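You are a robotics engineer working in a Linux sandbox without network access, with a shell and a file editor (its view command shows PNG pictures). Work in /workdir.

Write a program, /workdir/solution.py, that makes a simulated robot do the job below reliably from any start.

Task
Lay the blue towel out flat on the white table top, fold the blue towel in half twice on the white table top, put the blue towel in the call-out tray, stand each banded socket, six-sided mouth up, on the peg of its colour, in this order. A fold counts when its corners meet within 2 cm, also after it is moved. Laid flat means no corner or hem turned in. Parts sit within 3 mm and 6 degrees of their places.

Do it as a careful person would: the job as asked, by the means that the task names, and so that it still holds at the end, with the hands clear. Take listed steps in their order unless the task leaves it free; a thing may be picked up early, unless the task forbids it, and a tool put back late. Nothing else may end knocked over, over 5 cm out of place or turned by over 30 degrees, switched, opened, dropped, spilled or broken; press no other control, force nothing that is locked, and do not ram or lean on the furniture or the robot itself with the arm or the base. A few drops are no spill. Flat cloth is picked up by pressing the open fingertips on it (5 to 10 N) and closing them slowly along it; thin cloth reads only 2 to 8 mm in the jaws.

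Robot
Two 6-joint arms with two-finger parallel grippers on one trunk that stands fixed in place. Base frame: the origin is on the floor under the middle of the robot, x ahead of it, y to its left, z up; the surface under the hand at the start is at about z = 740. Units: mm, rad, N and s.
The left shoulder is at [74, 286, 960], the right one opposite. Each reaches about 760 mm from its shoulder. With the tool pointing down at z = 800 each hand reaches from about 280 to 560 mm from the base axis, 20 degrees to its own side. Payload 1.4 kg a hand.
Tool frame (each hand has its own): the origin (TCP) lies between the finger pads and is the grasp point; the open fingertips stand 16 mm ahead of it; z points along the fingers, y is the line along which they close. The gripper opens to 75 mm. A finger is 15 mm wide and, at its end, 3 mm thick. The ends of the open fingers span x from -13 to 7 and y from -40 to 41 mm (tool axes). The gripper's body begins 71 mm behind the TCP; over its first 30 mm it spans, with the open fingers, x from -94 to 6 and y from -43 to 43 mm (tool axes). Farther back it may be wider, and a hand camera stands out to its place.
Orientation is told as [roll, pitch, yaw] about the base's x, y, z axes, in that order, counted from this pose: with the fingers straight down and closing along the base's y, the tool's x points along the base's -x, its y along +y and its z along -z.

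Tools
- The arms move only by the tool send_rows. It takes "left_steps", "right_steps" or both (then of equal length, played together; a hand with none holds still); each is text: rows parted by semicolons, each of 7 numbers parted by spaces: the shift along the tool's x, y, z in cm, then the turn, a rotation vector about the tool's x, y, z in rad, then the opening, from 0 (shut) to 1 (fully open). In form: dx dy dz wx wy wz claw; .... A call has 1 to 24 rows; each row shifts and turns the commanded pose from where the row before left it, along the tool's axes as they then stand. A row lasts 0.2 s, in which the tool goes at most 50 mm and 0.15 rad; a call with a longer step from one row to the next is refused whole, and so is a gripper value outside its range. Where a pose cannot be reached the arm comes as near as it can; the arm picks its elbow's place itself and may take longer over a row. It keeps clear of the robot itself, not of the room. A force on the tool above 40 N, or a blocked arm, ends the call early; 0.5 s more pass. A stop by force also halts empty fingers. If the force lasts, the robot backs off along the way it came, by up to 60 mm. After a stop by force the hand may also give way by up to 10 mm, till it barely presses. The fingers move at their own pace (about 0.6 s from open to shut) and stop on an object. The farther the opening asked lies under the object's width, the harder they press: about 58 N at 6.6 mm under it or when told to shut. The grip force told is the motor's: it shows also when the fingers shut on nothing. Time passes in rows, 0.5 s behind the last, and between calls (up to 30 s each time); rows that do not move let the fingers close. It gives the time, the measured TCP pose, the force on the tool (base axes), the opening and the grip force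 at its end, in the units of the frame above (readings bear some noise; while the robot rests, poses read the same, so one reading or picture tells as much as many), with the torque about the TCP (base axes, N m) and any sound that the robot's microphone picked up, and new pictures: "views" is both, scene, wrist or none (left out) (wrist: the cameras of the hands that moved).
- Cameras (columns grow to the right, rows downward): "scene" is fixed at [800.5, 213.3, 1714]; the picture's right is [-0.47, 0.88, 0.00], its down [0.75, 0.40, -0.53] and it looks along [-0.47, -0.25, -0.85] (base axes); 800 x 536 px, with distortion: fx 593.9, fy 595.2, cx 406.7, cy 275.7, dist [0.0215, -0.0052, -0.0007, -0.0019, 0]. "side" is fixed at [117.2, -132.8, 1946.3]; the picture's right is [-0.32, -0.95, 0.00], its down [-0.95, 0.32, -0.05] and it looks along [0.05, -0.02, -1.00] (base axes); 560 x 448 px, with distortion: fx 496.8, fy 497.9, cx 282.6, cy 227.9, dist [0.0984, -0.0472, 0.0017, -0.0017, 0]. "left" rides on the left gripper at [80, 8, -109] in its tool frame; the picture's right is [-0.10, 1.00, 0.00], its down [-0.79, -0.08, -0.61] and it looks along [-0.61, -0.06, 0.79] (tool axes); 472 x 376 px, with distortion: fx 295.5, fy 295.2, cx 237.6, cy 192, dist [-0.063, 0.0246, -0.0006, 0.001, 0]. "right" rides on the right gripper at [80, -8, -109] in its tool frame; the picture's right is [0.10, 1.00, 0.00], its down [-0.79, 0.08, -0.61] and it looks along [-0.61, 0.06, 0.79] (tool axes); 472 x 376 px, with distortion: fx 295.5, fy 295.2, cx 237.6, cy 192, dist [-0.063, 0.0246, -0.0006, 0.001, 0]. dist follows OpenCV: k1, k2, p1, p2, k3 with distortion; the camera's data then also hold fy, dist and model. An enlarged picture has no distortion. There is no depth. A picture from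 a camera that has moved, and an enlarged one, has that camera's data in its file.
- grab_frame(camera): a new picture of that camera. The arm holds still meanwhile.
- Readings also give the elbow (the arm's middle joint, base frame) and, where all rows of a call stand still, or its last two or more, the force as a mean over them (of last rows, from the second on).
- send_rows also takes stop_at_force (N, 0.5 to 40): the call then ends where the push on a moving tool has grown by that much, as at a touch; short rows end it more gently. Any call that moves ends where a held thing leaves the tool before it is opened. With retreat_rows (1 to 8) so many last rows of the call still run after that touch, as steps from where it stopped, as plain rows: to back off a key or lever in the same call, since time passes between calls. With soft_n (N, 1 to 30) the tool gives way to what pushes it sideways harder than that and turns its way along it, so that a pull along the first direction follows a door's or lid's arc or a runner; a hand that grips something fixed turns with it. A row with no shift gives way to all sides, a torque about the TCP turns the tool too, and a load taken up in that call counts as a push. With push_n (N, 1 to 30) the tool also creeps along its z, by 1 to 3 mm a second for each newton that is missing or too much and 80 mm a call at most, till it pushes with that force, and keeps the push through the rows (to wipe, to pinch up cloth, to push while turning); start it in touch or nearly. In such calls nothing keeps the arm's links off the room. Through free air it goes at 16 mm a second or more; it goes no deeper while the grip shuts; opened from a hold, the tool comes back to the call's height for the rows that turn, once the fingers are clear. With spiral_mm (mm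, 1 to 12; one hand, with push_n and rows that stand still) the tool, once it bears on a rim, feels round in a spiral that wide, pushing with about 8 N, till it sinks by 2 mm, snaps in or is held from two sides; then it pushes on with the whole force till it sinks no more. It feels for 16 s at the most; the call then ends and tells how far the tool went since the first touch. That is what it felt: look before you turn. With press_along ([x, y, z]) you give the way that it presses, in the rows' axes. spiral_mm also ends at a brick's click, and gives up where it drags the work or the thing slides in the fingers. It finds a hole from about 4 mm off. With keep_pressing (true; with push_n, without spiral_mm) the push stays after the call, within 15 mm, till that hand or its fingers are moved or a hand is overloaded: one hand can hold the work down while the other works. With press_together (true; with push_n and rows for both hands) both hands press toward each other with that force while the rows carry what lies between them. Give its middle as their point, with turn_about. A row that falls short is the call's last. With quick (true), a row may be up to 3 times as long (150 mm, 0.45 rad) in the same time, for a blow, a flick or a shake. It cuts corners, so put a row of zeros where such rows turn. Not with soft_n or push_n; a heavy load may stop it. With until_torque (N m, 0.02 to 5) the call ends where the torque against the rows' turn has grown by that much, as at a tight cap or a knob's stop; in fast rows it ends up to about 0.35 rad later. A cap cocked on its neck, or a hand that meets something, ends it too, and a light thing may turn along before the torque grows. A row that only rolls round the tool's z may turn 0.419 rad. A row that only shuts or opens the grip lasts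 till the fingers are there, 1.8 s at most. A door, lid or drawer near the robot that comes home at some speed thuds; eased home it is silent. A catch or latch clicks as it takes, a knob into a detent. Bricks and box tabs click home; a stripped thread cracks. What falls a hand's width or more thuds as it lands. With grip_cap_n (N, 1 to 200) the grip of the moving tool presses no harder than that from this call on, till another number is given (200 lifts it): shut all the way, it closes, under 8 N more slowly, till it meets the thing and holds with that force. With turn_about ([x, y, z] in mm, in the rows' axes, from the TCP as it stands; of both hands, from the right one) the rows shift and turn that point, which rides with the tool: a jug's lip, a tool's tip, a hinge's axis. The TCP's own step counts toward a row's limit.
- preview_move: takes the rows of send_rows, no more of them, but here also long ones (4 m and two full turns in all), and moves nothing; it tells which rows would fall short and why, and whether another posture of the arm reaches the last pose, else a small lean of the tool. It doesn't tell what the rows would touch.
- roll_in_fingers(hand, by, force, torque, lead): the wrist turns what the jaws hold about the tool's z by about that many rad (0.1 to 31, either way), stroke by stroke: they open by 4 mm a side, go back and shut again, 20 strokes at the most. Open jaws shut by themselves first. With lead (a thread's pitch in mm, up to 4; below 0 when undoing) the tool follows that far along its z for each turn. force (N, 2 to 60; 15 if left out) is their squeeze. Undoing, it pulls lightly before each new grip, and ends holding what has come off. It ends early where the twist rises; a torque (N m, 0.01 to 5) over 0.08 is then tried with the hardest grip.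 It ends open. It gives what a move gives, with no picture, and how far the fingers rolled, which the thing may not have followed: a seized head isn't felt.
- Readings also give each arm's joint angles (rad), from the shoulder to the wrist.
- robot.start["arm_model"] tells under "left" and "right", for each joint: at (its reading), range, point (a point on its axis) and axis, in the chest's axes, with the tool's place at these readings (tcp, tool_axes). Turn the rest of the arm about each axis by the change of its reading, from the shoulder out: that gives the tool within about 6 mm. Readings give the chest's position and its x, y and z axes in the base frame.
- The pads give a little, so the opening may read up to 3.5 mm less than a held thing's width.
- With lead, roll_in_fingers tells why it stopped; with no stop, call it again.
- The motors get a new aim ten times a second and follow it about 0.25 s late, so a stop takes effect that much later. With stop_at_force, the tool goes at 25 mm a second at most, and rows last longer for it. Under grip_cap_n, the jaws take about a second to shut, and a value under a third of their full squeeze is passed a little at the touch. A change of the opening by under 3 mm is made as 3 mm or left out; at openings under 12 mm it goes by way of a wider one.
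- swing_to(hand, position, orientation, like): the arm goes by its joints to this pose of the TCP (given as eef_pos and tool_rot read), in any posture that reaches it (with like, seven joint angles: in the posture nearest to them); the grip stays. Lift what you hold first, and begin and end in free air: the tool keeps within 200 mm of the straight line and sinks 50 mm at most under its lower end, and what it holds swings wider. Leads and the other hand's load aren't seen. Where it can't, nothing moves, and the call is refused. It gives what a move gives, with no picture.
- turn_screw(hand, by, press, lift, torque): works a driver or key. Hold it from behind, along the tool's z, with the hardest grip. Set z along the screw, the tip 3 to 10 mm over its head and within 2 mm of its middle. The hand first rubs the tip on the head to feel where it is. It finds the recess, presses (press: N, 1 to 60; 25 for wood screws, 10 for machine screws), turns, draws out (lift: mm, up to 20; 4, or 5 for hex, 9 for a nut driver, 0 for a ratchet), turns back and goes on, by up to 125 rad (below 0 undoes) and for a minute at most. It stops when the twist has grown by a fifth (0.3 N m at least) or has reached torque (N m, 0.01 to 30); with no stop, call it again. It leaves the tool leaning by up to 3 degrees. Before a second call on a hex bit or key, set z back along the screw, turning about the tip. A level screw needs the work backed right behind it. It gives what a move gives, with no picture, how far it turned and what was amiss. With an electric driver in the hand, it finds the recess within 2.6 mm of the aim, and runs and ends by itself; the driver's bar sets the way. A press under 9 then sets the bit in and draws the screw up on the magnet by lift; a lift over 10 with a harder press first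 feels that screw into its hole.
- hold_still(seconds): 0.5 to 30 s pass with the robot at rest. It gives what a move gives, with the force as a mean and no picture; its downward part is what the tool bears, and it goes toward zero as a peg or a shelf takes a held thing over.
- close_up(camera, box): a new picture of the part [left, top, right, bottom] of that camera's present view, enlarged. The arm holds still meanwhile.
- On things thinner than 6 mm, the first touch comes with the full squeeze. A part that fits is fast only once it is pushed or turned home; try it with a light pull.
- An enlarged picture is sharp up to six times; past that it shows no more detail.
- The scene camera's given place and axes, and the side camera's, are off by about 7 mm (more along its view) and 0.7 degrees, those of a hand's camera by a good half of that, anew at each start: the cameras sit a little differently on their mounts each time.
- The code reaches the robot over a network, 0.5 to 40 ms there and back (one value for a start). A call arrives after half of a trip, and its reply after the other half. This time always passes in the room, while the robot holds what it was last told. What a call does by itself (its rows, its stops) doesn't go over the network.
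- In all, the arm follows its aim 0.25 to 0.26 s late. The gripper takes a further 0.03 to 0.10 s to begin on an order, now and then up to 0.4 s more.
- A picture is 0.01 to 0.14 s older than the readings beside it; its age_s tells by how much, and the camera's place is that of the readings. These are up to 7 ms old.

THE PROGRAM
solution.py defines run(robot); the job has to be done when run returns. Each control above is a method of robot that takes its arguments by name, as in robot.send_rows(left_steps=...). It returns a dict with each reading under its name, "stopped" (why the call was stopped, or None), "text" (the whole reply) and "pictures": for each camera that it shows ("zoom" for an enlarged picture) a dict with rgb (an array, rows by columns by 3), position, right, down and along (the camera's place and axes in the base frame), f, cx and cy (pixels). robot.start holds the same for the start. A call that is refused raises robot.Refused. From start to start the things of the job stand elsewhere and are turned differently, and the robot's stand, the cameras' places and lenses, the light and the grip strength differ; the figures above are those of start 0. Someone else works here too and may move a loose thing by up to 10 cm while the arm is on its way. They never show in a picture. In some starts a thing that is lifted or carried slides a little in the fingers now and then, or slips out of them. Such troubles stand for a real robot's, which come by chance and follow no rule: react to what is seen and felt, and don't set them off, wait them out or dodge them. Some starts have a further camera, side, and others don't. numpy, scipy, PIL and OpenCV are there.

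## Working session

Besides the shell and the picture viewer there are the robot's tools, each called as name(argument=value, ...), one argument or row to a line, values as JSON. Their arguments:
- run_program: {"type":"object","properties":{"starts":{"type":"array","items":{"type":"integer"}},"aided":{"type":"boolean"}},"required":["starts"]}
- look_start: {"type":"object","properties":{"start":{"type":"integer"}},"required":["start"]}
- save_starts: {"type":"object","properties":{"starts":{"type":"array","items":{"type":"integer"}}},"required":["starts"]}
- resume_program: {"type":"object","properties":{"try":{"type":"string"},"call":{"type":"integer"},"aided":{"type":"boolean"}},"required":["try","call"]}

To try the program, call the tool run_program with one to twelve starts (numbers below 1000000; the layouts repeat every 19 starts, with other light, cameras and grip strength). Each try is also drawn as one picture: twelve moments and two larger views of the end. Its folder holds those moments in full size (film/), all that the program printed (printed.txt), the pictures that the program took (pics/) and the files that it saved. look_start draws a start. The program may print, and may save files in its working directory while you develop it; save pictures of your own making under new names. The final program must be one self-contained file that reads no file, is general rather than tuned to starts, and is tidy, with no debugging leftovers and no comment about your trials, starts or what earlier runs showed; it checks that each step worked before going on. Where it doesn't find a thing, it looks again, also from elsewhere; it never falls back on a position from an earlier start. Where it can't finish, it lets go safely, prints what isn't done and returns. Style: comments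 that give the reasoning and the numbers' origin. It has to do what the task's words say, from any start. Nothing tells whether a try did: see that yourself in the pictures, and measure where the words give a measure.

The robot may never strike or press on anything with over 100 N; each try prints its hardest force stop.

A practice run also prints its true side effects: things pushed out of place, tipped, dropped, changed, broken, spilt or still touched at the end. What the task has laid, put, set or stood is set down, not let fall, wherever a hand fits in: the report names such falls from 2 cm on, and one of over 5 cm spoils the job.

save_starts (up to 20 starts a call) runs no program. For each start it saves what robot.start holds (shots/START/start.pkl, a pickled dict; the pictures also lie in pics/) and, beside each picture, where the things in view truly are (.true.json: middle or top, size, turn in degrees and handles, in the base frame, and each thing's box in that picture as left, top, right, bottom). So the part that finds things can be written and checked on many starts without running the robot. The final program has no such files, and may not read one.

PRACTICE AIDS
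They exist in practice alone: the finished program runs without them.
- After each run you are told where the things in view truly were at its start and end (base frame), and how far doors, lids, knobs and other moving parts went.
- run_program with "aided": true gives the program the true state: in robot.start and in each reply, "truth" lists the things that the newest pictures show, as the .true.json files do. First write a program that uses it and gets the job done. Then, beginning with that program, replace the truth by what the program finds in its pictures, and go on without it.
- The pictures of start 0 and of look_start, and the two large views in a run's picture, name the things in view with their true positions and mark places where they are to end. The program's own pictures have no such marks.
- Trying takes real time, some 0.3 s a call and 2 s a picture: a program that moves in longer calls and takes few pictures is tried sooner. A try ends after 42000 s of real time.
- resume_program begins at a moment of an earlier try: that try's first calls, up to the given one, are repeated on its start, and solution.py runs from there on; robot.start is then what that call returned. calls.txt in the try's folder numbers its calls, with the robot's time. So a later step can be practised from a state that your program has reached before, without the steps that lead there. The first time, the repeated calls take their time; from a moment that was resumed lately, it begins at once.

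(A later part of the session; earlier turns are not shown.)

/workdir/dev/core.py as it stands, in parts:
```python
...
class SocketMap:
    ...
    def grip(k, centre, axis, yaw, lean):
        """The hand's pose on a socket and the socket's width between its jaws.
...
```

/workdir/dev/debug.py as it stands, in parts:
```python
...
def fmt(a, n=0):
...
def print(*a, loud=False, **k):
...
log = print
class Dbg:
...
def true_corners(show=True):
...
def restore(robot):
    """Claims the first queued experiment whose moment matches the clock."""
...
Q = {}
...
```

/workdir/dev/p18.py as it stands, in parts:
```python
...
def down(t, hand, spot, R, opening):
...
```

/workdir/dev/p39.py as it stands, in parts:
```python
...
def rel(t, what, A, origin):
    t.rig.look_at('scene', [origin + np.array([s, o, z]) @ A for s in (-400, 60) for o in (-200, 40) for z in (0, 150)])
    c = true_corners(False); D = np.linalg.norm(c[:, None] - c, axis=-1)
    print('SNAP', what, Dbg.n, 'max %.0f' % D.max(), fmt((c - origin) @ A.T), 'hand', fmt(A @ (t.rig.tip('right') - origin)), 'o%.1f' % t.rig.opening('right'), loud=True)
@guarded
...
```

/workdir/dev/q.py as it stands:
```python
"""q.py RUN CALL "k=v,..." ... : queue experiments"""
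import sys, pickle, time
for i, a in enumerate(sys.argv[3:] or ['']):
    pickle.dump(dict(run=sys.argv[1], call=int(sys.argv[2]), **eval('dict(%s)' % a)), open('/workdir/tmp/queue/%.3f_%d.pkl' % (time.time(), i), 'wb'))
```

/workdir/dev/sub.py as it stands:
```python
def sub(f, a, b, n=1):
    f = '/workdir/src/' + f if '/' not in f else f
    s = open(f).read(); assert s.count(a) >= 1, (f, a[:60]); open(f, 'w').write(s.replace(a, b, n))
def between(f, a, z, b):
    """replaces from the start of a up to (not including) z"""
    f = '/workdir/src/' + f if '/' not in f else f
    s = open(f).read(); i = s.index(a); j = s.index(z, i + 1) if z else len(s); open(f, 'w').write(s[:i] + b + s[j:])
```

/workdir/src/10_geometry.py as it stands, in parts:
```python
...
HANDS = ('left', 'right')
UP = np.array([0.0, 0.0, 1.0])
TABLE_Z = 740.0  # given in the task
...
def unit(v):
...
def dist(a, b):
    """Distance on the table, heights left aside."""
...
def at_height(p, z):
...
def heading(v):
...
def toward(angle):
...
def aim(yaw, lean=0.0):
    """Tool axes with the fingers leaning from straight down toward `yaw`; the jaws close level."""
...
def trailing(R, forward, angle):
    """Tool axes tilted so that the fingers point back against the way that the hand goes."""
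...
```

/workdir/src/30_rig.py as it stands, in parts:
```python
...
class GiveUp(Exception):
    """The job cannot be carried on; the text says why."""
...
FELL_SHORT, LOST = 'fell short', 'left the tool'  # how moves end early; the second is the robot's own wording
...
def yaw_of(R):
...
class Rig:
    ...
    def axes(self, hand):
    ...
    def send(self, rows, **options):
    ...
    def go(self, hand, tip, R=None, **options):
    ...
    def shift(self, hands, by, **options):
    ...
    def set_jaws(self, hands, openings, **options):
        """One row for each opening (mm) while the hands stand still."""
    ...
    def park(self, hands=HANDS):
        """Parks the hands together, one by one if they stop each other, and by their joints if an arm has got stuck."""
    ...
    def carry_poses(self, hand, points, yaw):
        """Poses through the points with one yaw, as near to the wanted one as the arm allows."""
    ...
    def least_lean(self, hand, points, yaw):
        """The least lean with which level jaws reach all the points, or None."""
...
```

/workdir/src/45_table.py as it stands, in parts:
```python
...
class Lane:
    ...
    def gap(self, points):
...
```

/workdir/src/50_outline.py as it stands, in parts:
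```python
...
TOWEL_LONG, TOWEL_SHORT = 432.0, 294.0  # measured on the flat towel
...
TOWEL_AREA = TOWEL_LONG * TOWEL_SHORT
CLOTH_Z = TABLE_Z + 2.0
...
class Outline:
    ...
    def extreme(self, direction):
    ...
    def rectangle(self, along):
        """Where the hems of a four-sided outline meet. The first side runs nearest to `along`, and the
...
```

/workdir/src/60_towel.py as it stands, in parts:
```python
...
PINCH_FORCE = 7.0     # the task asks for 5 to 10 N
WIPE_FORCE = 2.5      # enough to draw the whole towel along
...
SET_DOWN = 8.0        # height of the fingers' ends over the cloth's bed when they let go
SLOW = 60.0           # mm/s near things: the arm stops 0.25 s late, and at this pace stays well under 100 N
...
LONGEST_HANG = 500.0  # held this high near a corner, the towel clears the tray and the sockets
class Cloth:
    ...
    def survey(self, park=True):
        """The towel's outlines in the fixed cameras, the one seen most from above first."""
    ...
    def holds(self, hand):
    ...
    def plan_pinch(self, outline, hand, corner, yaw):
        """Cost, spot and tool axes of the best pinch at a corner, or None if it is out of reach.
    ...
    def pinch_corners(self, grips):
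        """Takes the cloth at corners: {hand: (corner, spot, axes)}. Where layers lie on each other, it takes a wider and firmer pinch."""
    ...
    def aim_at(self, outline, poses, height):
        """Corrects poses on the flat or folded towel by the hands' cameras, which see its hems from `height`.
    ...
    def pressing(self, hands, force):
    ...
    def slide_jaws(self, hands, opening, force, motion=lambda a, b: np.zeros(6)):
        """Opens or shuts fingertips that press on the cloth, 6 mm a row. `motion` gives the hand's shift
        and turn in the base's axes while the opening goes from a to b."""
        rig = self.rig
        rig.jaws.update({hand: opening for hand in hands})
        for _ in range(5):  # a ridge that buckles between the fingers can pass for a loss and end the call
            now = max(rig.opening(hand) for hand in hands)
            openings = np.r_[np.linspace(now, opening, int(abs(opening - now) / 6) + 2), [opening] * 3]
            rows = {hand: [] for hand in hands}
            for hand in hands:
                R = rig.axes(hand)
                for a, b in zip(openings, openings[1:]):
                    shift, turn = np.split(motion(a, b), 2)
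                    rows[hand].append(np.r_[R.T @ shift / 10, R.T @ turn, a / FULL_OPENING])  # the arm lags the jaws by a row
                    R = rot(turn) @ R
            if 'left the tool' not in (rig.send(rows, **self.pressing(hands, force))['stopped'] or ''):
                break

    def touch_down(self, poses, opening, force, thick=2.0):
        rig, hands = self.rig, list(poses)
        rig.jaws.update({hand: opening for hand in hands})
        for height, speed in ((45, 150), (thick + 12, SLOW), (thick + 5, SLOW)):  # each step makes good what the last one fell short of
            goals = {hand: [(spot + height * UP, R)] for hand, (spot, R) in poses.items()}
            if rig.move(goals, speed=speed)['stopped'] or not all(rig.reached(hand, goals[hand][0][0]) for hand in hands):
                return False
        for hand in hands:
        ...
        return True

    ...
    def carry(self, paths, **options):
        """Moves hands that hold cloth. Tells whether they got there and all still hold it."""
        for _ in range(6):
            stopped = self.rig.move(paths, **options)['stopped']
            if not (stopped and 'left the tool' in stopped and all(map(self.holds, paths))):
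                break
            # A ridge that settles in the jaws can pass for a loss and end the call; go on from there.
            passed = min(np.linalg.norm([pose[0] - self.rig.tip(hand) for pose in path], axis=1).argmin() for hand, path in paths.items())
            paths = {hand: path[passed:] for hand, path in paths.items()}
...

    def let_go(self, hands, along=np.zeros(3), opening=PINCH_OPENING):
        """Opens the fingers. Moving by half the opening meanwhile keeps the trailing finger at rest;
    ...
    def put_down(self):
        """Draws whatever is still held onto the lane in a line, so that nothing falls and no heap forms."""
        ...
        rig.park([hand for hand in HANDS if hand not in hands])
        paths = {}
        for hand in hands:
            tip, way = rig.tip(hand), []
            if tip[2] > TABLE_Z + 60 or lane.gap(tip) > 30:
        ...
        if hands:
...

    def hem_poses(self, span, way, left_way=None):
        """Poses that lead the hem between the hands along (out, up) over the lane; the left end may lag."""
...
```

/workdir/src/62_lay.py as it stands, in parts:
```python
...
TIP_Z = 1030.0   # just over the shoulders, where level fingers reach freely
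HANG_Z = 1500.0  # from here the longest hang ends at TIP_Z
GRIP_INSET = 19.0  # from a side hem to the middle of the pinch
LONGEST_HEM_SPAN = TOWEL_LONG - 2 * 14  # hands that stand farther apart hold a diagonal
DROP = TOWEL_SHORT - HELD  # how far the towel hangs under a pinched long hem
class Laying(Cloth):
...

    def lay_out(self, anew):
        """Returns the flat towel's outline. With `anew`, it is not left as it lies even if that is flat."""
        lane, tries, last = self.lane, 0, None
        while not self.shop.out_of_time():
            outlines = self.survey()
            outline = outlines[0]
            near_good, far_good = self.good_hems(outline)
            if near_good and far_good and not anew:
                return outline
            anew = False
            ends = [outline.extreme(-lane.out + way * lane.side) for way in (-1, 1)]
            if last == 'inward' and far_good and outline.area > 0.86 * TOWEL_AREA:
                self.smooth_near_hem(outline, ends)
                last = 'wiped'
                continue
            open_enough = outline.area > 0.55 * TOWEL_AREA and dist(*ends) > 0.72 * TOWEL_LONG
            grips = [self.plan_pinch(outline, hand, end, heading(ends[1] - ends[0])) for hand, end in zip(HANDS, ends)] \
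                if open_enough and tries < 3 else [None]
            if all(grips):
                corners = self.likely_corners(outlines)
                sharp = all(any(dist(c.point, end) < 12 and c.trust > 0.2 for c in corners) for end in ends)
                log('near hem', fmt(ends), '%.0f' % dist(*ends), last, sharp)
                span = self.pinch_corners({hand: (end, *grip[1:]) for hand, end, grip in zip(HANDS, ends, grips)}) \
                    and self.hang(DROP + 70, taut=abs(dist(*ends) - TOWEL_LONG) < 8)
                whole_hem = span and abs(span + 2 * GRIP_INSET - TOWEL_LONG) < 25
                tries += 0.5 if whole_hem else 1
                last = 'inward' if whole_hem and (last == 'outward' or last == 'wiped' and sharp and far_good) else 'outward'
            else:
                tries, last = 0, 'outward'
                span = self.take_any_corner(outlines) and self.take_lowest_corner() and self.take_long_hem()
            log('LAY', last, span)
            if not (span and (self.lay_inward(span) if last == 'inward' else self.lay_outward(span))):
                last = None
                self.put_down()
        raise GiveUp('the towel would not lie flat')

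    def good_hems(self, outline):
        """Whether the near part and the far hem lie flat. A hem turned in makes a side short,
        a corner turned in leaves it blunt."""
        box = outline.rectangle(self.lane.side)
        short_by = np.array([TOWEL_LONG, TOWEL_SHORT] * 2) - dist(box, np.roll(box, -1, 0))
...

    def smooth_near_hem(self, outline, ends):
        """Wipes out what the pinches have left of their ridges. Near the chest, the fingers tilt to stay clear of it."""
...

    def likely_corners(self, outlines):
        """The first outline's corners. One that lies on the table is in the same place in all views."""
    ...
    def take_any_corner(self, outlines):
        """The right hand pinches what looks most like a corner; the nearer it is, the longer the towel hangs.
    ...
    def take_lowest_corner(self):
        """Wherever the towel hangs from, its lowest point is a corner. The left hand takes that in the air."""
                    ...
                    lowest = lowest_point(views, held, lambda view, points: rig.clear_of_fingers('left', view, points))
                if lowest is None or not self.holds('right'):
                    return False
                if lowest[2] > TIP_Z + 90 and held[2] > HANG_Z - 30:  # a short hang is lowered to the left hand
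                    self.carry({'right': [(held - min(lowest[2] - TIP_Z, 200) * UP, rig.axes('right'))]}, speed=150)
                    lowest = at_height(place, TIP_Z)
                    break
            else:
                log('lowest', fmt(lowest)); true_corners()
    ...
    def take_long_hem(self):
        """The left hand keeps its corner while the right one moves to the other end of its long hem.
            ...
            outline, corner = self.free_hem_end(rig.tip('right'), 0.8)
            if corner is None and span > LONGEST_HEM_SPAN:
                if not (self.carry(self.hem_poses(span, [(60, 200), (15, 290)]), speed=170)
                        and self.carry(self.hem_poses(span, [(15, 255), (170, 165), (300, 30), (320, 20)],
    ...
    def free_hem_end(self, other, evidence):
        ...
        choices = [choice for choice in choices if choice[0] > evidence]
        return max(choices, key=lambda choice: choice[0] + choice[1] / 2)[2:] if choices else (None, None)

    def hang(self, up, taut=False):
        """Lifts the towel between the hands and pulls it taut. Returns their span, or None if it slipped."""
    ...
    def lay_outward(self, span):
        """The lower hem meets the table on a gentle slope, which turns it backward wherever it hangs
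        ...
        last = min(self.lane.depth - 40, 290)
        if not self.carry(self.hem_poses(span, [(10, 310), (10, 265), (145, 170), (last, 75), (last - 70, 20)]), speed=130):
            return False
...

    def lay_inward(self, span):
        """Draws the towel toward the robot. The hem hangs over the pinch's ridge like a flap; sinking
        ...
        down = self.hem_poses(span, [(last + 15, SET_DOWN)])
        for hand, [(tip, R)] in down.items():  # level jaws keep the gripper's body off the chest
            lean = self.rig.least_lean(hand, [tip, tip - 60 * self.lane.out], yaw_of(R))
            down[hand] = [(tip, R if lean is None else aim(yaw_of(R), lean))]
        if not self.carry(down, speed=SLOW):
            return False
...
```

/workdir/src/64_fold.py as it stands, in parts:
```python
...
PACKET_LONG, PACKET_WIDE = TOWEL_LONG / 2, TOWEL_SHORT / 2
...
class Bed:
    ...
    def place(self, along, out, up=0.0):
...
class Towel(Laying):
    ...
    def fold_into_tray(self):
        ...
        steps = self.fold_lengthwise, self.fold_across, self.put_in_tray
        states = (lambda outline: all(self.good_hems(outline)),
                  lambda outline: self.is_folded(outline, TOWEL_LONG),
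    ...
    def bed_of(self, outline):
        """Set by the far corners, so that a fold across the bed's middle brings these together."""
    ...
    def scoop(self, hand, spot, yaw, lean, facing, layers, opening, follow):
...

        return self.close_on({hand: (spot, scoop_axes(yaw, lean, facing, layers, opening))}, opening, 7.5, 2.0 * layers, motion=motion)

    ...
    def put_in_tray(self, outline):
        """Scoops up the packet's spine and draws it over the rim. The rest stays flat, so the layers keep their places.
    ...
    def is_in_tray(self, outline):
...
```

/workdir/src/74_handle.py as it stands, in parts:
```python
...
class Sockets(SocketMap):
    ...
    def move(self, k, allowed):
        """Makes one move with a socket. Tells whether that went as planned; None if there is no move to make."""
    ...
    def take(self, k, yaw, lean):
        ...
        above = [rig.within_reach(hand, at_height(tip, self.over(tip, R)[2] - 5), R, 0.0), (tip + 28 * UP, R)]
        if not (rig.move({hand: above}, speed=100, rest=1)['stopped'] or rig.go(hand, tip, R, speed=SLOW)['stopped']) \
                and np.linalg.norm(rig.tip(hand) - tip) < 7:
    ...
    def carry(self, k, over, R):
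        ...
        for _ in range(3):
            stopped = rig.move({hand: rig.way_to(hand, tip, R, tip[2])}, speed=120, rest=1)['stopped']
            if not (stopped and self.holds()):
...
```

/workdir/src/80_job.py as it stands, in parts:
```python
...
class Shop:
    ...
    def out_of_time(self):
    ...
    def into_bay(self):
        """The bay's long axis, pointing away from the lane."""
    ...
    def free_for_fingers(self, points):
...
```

```bash
cd /workdir/dev && python3 - <<'EOF'
from sub import *
sub('60_towel.py', "if 'left the tool' not in (rig.send(rows, **self.pressing(hands, force))['stopped'] or ''):", "if LOST not in (rig.send(rows, **self.pressing(hands, force)) or ''):")
sub('60_towel.py', "rig.move(goals, speed=speed)['stopped'] or", "rig.move(goals, speed=speed) or")
sub('74_handle.py', "speed=100, rest=1)['stopped'] or rig.go(hand, tip, R, speed=SLOW)['stopped'])", "speed=100, rest=1) or rig.go(hand, tip, R, speed=SLOW))")
sub('74_handle.py', "speed=120, rest=1)['stopped']", "speed=120, rest=1)")
between('60_towel.py', "        for _ in range(6):\n            stopped = self.rig.move(paths", "            passed = min(", '''        for attempt in range(6):
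            stopped = self.rig.move(paths, **options)
            if not (stopped and (LOST in stopped or stopped == FELL_SHORT and attempt < 2) and all(map(self.holds, paths))):
                break
            # A ridge that settles in the jaws can pass for a loss and end the call; go on from there.
''')
between('60_towel.py', "        paths = {}\n        for hand in hands:\n            tip, way = rig.tip(hand), []", "    def hem_poses", '''        for _ in range(2 if hands else 0):
            paths = {}
            for hand in hands:
                tip, way = rig.tip(hand), []
                if tip[2] > TABLE_Z + 60 or lane.gap(tip) > 30:
                    side = np.clip((tip - lane.origin) @ lane.side, 15, TOWEL_LONG)
                    first, last = (side, side) if len(hands) == 2 else (60, 400) if hand == 'right' else (120, 15)
                    high = np.clip(tip[2] - TABLE_Z, 220 if lane.gap(tip) < 30 else LONGEST_HANG, LONGEST_HANG)
                    way = [at_height(tip, TABLE_Z + high), lane.place(240, first, high), lane.place(240, first, min(high, 380))]
                    tip = lane.place(60, last)
                paths[hand] = rig.carry_poses(hand, way + [at_height(tip, CLOTH_Z + 2 * SET_DOWN)], yaw_of(rig.axes(hand)))
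            if self.carry(paths, speed=150) or all(rig.tip(hand)[2] < TABLE_Z + 60 for hand in hands if self.holds(hand)):
                break
        if hands:
            self.let_go(hands)
            self.middle = lane.place(TOWEL_SHORT / 2, TOWEL_LONG / 2)

''')

between('62_lay.py', 'LONGEST_HEM_SPAN', 'DROP = ', '''LONGEST_HEM_SPAN = TOWEL_LONG - 4  # hands that stand farther apart hold a diagonal
CURLED, TURNED_IN = 8.0, 12.5  # by how much a corner falls short of the hems' crossing; the least that folds over is 15 mm
''')
between('62_lay.py', '    def lay_out(self', '    def smooth_near_hem', '''    def lay_out(self, anew):
        """Returns the flat towel's outline. With `anew`, it is not left as it lies even if that is flat."""
        lane, tries, last, area = self.lane, 0, None, 0.0
        while not self.shop.out_of_time():
            outlines = self.survey()
            outline, gain = outlines[0], outlines[0].area / TOWEL_AREA - area
            area += gain
            box, short_by, blunt = self.flaws(outline)
            log('flat? short by %s area %.3f blunt %s skew %.0f' % (fmt(short_by), area, fmt(blunt), (box[2] + box[3] - box[0] - box[1]) @ unit(box[1] + box[2] - box[0] - box[3]) / 2))
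            if not anew and self.is_flat(outline, TURNED_IN if last == 'pressed' else CURLED):
                return outline
            if not anew and last != 'pressed' and self.is_flat(outline, 25):
                for k in np.flatnonzero(blunt >= CURLED):
                    self.press_corner(outline, box[k], unit(unit(box[k - 1] - box[k]) + unit(box[k - 3] - box[k])))
                last = 'pressed'
                continue
            anew, far_good = False, abs(short_by[2]) < 13 and blunt[2:].max() < 17
            ends = [outline.extreme(-lane.out + way * lane.side) for way in (-1, 1)]
            if far_good and area > 0.86 and (last == 'inward' or last == 'wiped' and gain > 0.01):
                self.smooth_near_hem(outline, ends)
                last = 'wiped'
                continue
            open_enough = (area > 0.55 and dist(*ends) > 0.72 * TOWEL_LONG
                           or last == 'outward' and area > 0.45 and dist(*ends) > 0.88 * TOWEL_LONG)
            grips = [self.plan_pinch(outline, hand, end, heading(ends[1] - ends[0])) for hand, end in zip(HANDS, ends)] \\
                if open_enough and tries < 3 else [None]
            if all(grips):
                corners = self.likely_corners(outlines)
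                sharp = all(any(dist(c.point, end) < 12 and c.trust > 0.2 for c in corners) for end in ends)
                log('near hem', fmt(ends), '%.0f' % dist(*ends), last, sharp)
                span = self.pinch_corners({hand: (end, *grip[1:]) for hand, end, grip in zip(HANDS, ends, grips)}) \\
                    and self.hang(DROP + 70, taut=abs(dist(*ends) - TOWEL_LONG) < 8)
                whole_hem = span and abs(span + 2 * GRIP_INSET - TOWEL_LONG) < 25
                tries += 0.5 if whole_hem else 1
                last = 'inward' if whole_hem and (last == 'outward' or last == 'wiped' and sharp and far_good) else 'outward'
            else:
                tries, last = 0, 'outward'
                span = self.take_any_corner(outlines) and self.take_lowest_corner() and self.take_long_hem()
            log('LAY', last, span)
            if not (span and (self.lay_inward(span) if last == 'inward' else self.lay_outward(span))):
                last = None
                self.put_down()
        raise GiveUp('the towel would not lie flat')

    def flaws(self, outline):
        """The corners from the near left on, how short the sides are and how blunt the corners.
        A hem turned in makes a side short, a corner turned in leaves it blunt."""
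        box = outline.rectangle(self.lane.side)
        return box, np.tile([TOWEL_LONG, TOWEL_SHORT], 2) - dist(box, np.roll(box, -1, 0)), dist(box[:, None], outline.rim).min(1)

    def is_flat(self, outline, bluntest=TURNED_IN):
        _, short_by, blunt = self.flaws(outline)
        return outline.area > 0.975 * TOWEL_AREA and np.abs(short_by).max() < 10 and blunt.max() < bluntest

    def press_corner(self, outline, corner, inward):
        """A corner that was creased stands up. The shut fingers find the cloth's height, skim out over the corner and press it down."""
        rig, first, last = self.rig, corner + 40 * inward, corner + 6 * inward
        choices = [(abs(lean) + abs(turn) / 2, hand, aim(yaw, lean)) for hand in HANDS for turn in (0, 0.5, -0.5, 1.0, -1.0)
                   for yaw in heading(inward) + turn + np.array([-0.5, 0.5]) * np.pi
                   for lean in [rig.least_lean(hand, [first, last, first + 100 * UP], yaw)] if lean is not None]
        if not (choices and self.shop.free_for_fingers(np.array([first, last])).all()):
            return
        _, hand, R = min(choices, key=lambda choice: choice[0])
        exact = self.aim_at(outline, {hand: (first, R)}, 100)
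        if exact and self.touch_down(exact, 0.0, WIPE_FORCE):
            tip = rig.tip(hand) + 6 * UP
            rig.move({hand: [(tip, R), (tip + last - first, R)]}, speed=SLOW)
            rig.set_jaws(hand, [0] * 10, **self.pressing([hand], PINCH_FORCE))
            rig.shift(hand, 50 * UP, speed=120)
        log('pressed corner', hand, fmt(corner)); rig.park([hand])
        rig.park([hand])

''')
sub('62_lay.py', "log('pressed corner', hand, fmt(corner)); rig.park([hand])\n", "log('pressed corner', hand, fmt(corner))\n")
sub('62_lay.py', '''                if lowest is None or not self.holds('right'):
                    return False
                if lowest[2] > TIP_Z + 90 and held[2] > HANG_Z - 30:  # a short hang is lowered to the left hand
                    self.carry({'right': [(held - min(lowest[2] - TIP_Z, 200) * UP, rig.axes('right'))]}, speed=150)
                    lowest = at_height(place, TIP_Z)
                    break
''', '''                if not self.holds('right'):
                    return False
                too_high = 200 if lowest is None else min(lowest[2] - TIP_Z, 200)
                if too_high > 90 and held[2] > HANG_Z - 30:  # a short hang is lowered to the left hand
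                    self.carry({'right': [(held - too_high * UP, rig.axes('right'))]}, speed=150)
                    lowest = at_height(place, TIP_Z)
                    break
                if lowest is None:
                    return False
''')
sub('62_lay.py', '''            if corner is None and span > LONGEST_HEM_SPAN:
''', '''            if corner is None and outline.area > 0.65 * TOWEL_AREA:  # it was the hem already
                return self.hang(DROP + 130)
            if corner is None and span > 330:
''')
sub('62_lay.py', "[2:] if choices else (None, None)", "[2:] if choices else (outlines[0], None)")
sub('62_lay.py', "(last, 75), (last - 70, 20)]", "(last, 75), (last - 40, 20)]")
between('62_lay.py', "        for hand, [(tip, R)] in down.items():", "        if not self.carry(down", '''        for hand, [(tip, R)] in down.items():  # the leading fingertip goes a little lower, so that it surely draws the hem
            lean = self.rig.least_lean(hand, [tip, tip - 70 * self.lane.out], yaw_of(R))
            down[hand] = [(tip, R if lean is None else trailing(aim(yaw_of(R), lean), -self.lane.out, 0.07))]
''')
sub('64_fold.py', "states = (lambda outline: all(self.good_hems(outline)),", "states = (self.is_flat,")
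EOF
cd .. && grep -n "Q.get\|SPINE_" src/*.py | cut -c1-200; cat > dev/p44.py <<'EOF'
# tray scoop variants from a folded packet
def stack(what, along):
    c = true_corners(False); A = np.array([along, np.cross(UP, along), UP]); d = (c - c.mean(0)) @ A.T; d[:, 2] = c[:, 2] - TABLE_Z
    print(what, fmt(d), 'max %.0f' % np.linalg.norm(c[:, None] - c, axis=-1).max(), 'at', fmt(c.mean(0)[:2]), 'o%.1f' % min(map(Dbg.rig.opening, HANDS)), loud=True)
_snap = snap
def snap(t, what, bed=None):
    Q['loud'] = False; _snap(t, what, bed); stack(what, t.along if what != 'dragged' else -t.shop.into_bay())
@guarded
def run(robot):
    global SPINE_DEEP, SPINE_OPENING
    rig, shop, q = restore(robot)
    SPINE_DEEP, SPINE_OPENING = q.get('deep', SPINE_DEEP), q.get('opening', SPINE_OPENING)
    t = Towel(shop); t.middle = shop.lane.place(100, 1.5 * PACKET_LONG); t.along = toward(np.radians(q.get('along', -90)))
    outline = t.survey()[0]; t.along = t.bed_of(outline).along; stack('before', t.along)
    made = t.put_in_tray(outline); t.put_down(); outline = t.survey()[0]
    stack('end %s %s' % (made, t.is_in_tray(outline)), t.along)
EOF
sed -i "s/opening, 7.5, 2.0 \* layers, motion=motion)/opening, Q.get('force', 7.5), 2.0 * layers, motion=motion)/" src/64_fold.py && ./build.sh dev/p44.py && cd dev && python3 q.py 107_start16 206 "deep=25,opening=45,follow=0.6"
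```

```text
src/64_fold.py:15:SPINE_OPENING, SPINE_DEEP = 55.0, 35.0
src/64_fold.py:16:SPINE_ASIDE = 35.0  # from the spine's middle toward the open side, so that the pull runs to the corners
src/64_fold.py:105:        tip, course = packet.place(SPINE_DEEP + 15, PACKET_WIDE / 2 + Q.get('aside', 0)), heading(-packet.along)
src/64_fold.py:106:        tail, way, last = tip + TRAILER * packet.along, [], PACKET_LONG - SPINE_DEEP + 42
src/64_fold.py:123:        spot, facing = packet.place(SPINE_DEEP - SPINE_OPENING / 2, PACKET_WIDE / 2 + Q.get('aside', 0)), -packet.along
src/64_fold.py:127:                first, last = (scoop_axes(yaw, lean, facing, 4, opening) for opening in (SPINE_OPENING, 0))
src/64_fold.py:261:        exact = self.aim_at(outline, {hand: (spot, scoop_axes(yaw, lean, -packet.along, 4, SPINE_OPENING))}, 120)
src/64_fold.py:262:        if not (exact and self.scoop(hand, exact[hand][0], yaw, lean, -packet.along, 4, SPINE_OPENING, Q.get('follow', 0.55))):
```

resume_program(
  try="107_start16",
  call=206,
  aided=true,
)

```text
start 16: the program ran to its end; ended at 435 s after 25 calls; force stops 0; side effects: none; picture: runs/110_start16/film.png
truly, at the start (base frame, mm): blue towel middle [371.0, -236.0, 763.0], its own corners [[439.0, -109.0, 742.0], [396.0, -199.0, 741.0], [322.0, -364.0, 741.0], [271.0, -204.0, 741.0]], 21% lying open; white table top top [500.0, -470.0, 740.0], turned 90.0 degrees; call-out tray top [479.0, 80.0, 744.0], turned -90.0 degrees; red banded socket middle [372.0, -124.0, 755.0], turned 99.0 degrees; blue banded socket middle [275.0, -54.0, 755.0], turned 153.0 degrees; green banded socket middle [198.0, 134.0, 755.0], turned -51.0 degrees; yellow banded socket middle [234.0, 84.0, 755.0], turned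 157.0 degrees; purple banded socket middle [194.0, 37.0, 755.0], turned -97.0 degrees; orange banded socket middle [192.0, 187.0, 755.0], turned -102.0 degrees; white banded socket middle [213.0, -64.0, 755.0], turned 73.0 degrees; black banded socket middle [197.0, 243.0, 755.0], turned -12.0 degrees; pink banded socket middle [276.0, 186.0, 755.0], turned -179.0 degrees; call-out tray middle [445.0, 80.0, 754.0], turned -90.0 degrees
truly, at the end (base frame, mm): blue towel middle [492.0, 91.0, 748.0], its own corners [[566.0, -15.0, 750.0], [570.0, -4.0, 750.0], [564.0, -8.0, 745.0], [565.0, 0.0, 746.0]], 27% lying open; white table top top [500.0, -470.0, 740.0], turned 90.0 degrees; call-out tray top [479.0, 80.0, 744.0], turned -90.0 degrees; red banded socket middle [272.0, -5.0, 755.0], turned 123.0 degrees; blue banded socket middle [275.0, -54.0, 755.0], turned 153.0 degrees; green banded socket middle [198.0, 134.0, 755.0], turned -51.0 degrees; yellow banded socket middle [234.0, 84.0, 755.0], turned 157.0 degrees; purple banded socket middle [194.0, 37.0, 755.0], turned -97.0 degrees; orange banded socket middle [192.0, 187.0, 755.0], turned -102.0 degrees; white banded socket middle [213.0, -64.0, 755.0], turned 73.0 degrees; black banded socket middle [197.0, 243.0, 755.0], turned -12.0 degrees; pink banded socket middle [276.0, 186.0, 755.0], turned -179.0 degrees; spring retainer middle [225.0, 627.0, 744.0], turned -90.0 degrees; rocker arm middle [254.0, 555.0, 745.0], turned -90.0 degrees; rocker arm middle [254.0, 503.0, 745.0], turned -90.0 degrees; cover nut middle [290.0, 638.0, 745.0], turned -90.0 degrees
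EXP {'run': '107_start16', 'call': 206, 'deep': 25, 'opening': 45, 'follow': 0.6}
before [[9,-1,4],[-4,6,7],[2,-4,1],[-8,-1,2]] max 17 at [471,-588] o74.7
scooped [[9,-1,5],[-4,6,6],[2,-4,1],[-7,-1,2]] max 16 at [466,-598] o3.9
dragged [[7,0,10],[-3,4,10],[2,-2,5],[-6,-1,6]] max 15 at [563,-13] o3.6
end True True [[8,0,10],[-3,4,10],[1,-2,5],[-7,-1,6]] max 16 at [563,-13] o75.0
```

```bash
cd /workdir/dev && python3 q.py 107_start16 206 "deep=30,opening=45,follow=0.6" "deep=20,opening=45,follow=0.6"
```

```text
(no output)
```

resume_program(
  try="107_start16",
  call=206,
  aided=true,
)

```text
start 16: the program ran to its end; ended at 434 s after 25 calls; force stops 0; side effects: none; picture: runs/111_start16/film.png
truly, at the start (base frame, mm): blue towel middle [371.0, -236.0, 763.0], its own corners [[439.0, -109.0, 742.0], [396.0, -199.0, 741.0], [322.0, -364.0, 741.0], [271.0, -204.0, 741.0]], 21% lying open; white table top top [500.0, -470.0, 740.0], turned 90.0 degrees; call-out tray top [479.0, 80.0, 744.0], turned -90.0 degrees; red banded socket middle [372.0, -124.0, 755.0], turned 99.0 degrees; blue banded socket middle [275.0, -54.0, 755.0], turned 153.0 degrees; green banded socket middle [198.0, 134.0, 755.0], turned -51.0 degrees; yellow banded socket middle [234.0, 84.0, 755.0], turned 157.0 degrees; purple banded socket middle [194.0, 37.0, 755.0], turned -97.0 degrees; orange banded socket middle [192.0, 187.0, 755.0], turned -102.0 degrees; white banded socket middle [213.0, -64.0, 755.0], turned 73.0 degrees; black banded socket middle [197.0, 243.0, 755.0], turned -12.0 degrees; pink banded socket middle [276.0, 186.0, 755.0], turned -179.0 degrees; call-out tray middle [445.0, 80.0, 754.0], turned -90.0 degrees
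truly, at the end (base frame, mm): blue towel middle [497.0, 88.0, 748.0], its own corners [[576.0, -15.0, 751.0], [576.0, 4.0, 761.0], [574.0, -11.0, 745.0], [574.0, -3.0, 746.0]], 27% lying open; white table top top [500.0, -470.0, 740.0], turned 90.0 degrees; call-out tray top [479.0, 80.0, 744.0], turned -90.0 degrees; red banded socket middle [272.0, -5.0, 755.0], turned 123.0 degrees; blue banded socket middle [275.0, -54.0, 755.0], turned 153.0 degrees; green banded socket middle [198.0, 134.0, 755.0], turned -51.0 degrees; yellow banded socket middle [234.0, 84.0, 755.0], turned 157.0 degrees; purple banded socket middle [194.0, 37.0, 755.0], turned -97.0 degrees; orange banded socket middle [192.0, 187.0, 755.0], turned -102.0 degrees; white banded socket middle [213.0, -64.0, 755.0], turned 73.0 degrees; black banded socket middle [197.0, 243.0, 755.0], turned -12.0 degrees; pink banded socket middle [276.0, 186.0, 755.0], turned -179.0 degrees; spring retainer middle [225.0, 627.0, 744.0], turned -90.0 degrees; rocker arm middle [254.0, 555.0, 745.0], turned -90.0 degrees; rocker arm middle [254.0, 503.0, 745.0], turned -90.0 degrees; cover nut middle [290.0, 638.0, 745.0], turned -90.0 degrees
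EXP {'run': '107_start16', 'call': 206, 'deep': 30, 'opening': 45, 'follow': 0.6}
before [[9,-1,4],[-4,6,7],[2,-4,1],[-8,-1,2]] max 17 at [471,-588] o74.7
scooped [[10,-1,6],[-7,6,6],[3,-4,1],[-6,-2,2]] max 18 at [470,-602] o3.6
dragged [[9,1,11],[-10,1,21],[5,-1,5],[-3,-1,6]] max 22 at [571,-13] o3.3
end True False [[9,1,11],[-10,1,21],[5,-1,5],[-3,-1,6]] max 22 at [571,-13] o74.7
```

resume_program(
  try="107_start16",
  call=206,
  aided=true,
)

```text
start 16: the program ran to its end; ended at 435 s after 25 calls; force stops 0; side effects: none; picture: runs/112_start16/film.png
truly, at the start (base frame, mm): blue towel middle [371.0, -236.0, 763.0], its own corners [[439.0, -109.0, 742.0], [396.0, -199.0, 741.0], [322.0, -364.0, 741.0], [271.0, -204.0, 741.0]], 21% lying open; white table top top [500.0, -470.0, 740.0], turned 90.0 degrees; call-out tray top [479.0, 80.0, 744.0], turned -90.0 degrees; red banded socket middle [372.0, -124.0, 755.0], turned 99.0 degrees; blue banded socket middle [275.0, -54.0, 755.0], turned 153.0 degrees; green banded socket middle [198.0, 134.0, 755.0], turned -51.0 degrees; yellow banded socket middle [234.0, 84.0, 755.0], turned 157.0 degrees; purple banded socket middle [194.0, 37.0, 755.0], turned -97.0 degrees; orange banded socket middle [192.0, 187.0, 755.0], turned -102.0 degrees; white banded socket middle [213.0, -64.0, 755.0], turned 73.0 degrees; black banded socket middle [197.0, 243.0, 755.0], turned -12.0 degrees; pink banded socket middle [276.0, 186.0, 755.0], turned -179.0 degrees; call-out tray middle [445.0, 80.0, 754.0], turned -90.0 degrees
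truly, at the end (base frame, mm): blue towel middle [494.0, 88.0, 748.0], its own corners [[573.0, -15.0, 749.0], [576.0, -5.0, 750.0], [570.0, -7.0, 745.0], [571.0, 2.0, 746.0]], 27% lying open; white table top top [500.0, -470.0, 740.0], turned 90.0 degrees; call-out tray top [479.0, 80.0, 744.0], turned -90.0 degrees; red banded socket middle [272.0, -5.0, 755.0], turned 123.0 degrees; blue banded socket middle [275.0, -54.0, 755.0], turned 153.0 degrees; green banded socket middle [198.0, 134.0, 755.0], turned -51.0 degrees; yellow banded socket middle [234.0, 84.0, 755.0], turned 157.0 degrees; purple banded socket middle [194.0, 37.0, 755.0], turned -97.0 degrees; orange banded socket middle [192.0, 187.0, 755.0], turned -102.0 degrees; white banded socket middle [213.0, -64.0, 755.0], turned 73.0 degrees; black banded socket middle [197.0, 243.0, 755.0], turned -12.0 degrees; pink banded socket middle [276.0, 186.0, 755.0], turned -179.0 degrees; spring retainer middle [225.0, 627.0, 744.0], turned -90.0 degrees; rocker arm middle [254.0, 555.0, 745.0], turned -90.0 degrees; rocker arm middle [254.0, 503.0, 745.0], turned -90.0 degrees; cover nut middle [290.0, 638.0, 745.0], turned -90.0 degrees
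EXP {'run': '107_start16', 'call': 206, 'deep': 20, 'opening': 45, 'follow': 0.6}
before [[9,-1,4],[-4,6,7],[2,-4,1],[-8,-1,2]] max 17 at [471,-588] o74.7
scooped [[10,0,4],[-3,5,6],[1,-4,1],[-8,-2,2]] max 17 at [472,-597] o3.9
dragged [[9,1,9],[-1,3,10],[0,-2,5],[-8,-2,6]] max 18 at [569,-12] o3.9
end True True [[9,0,9],[-1,4,10],[1,-3,5],[-8,-2,6]] max 17 at [569,-12] o74.7
```

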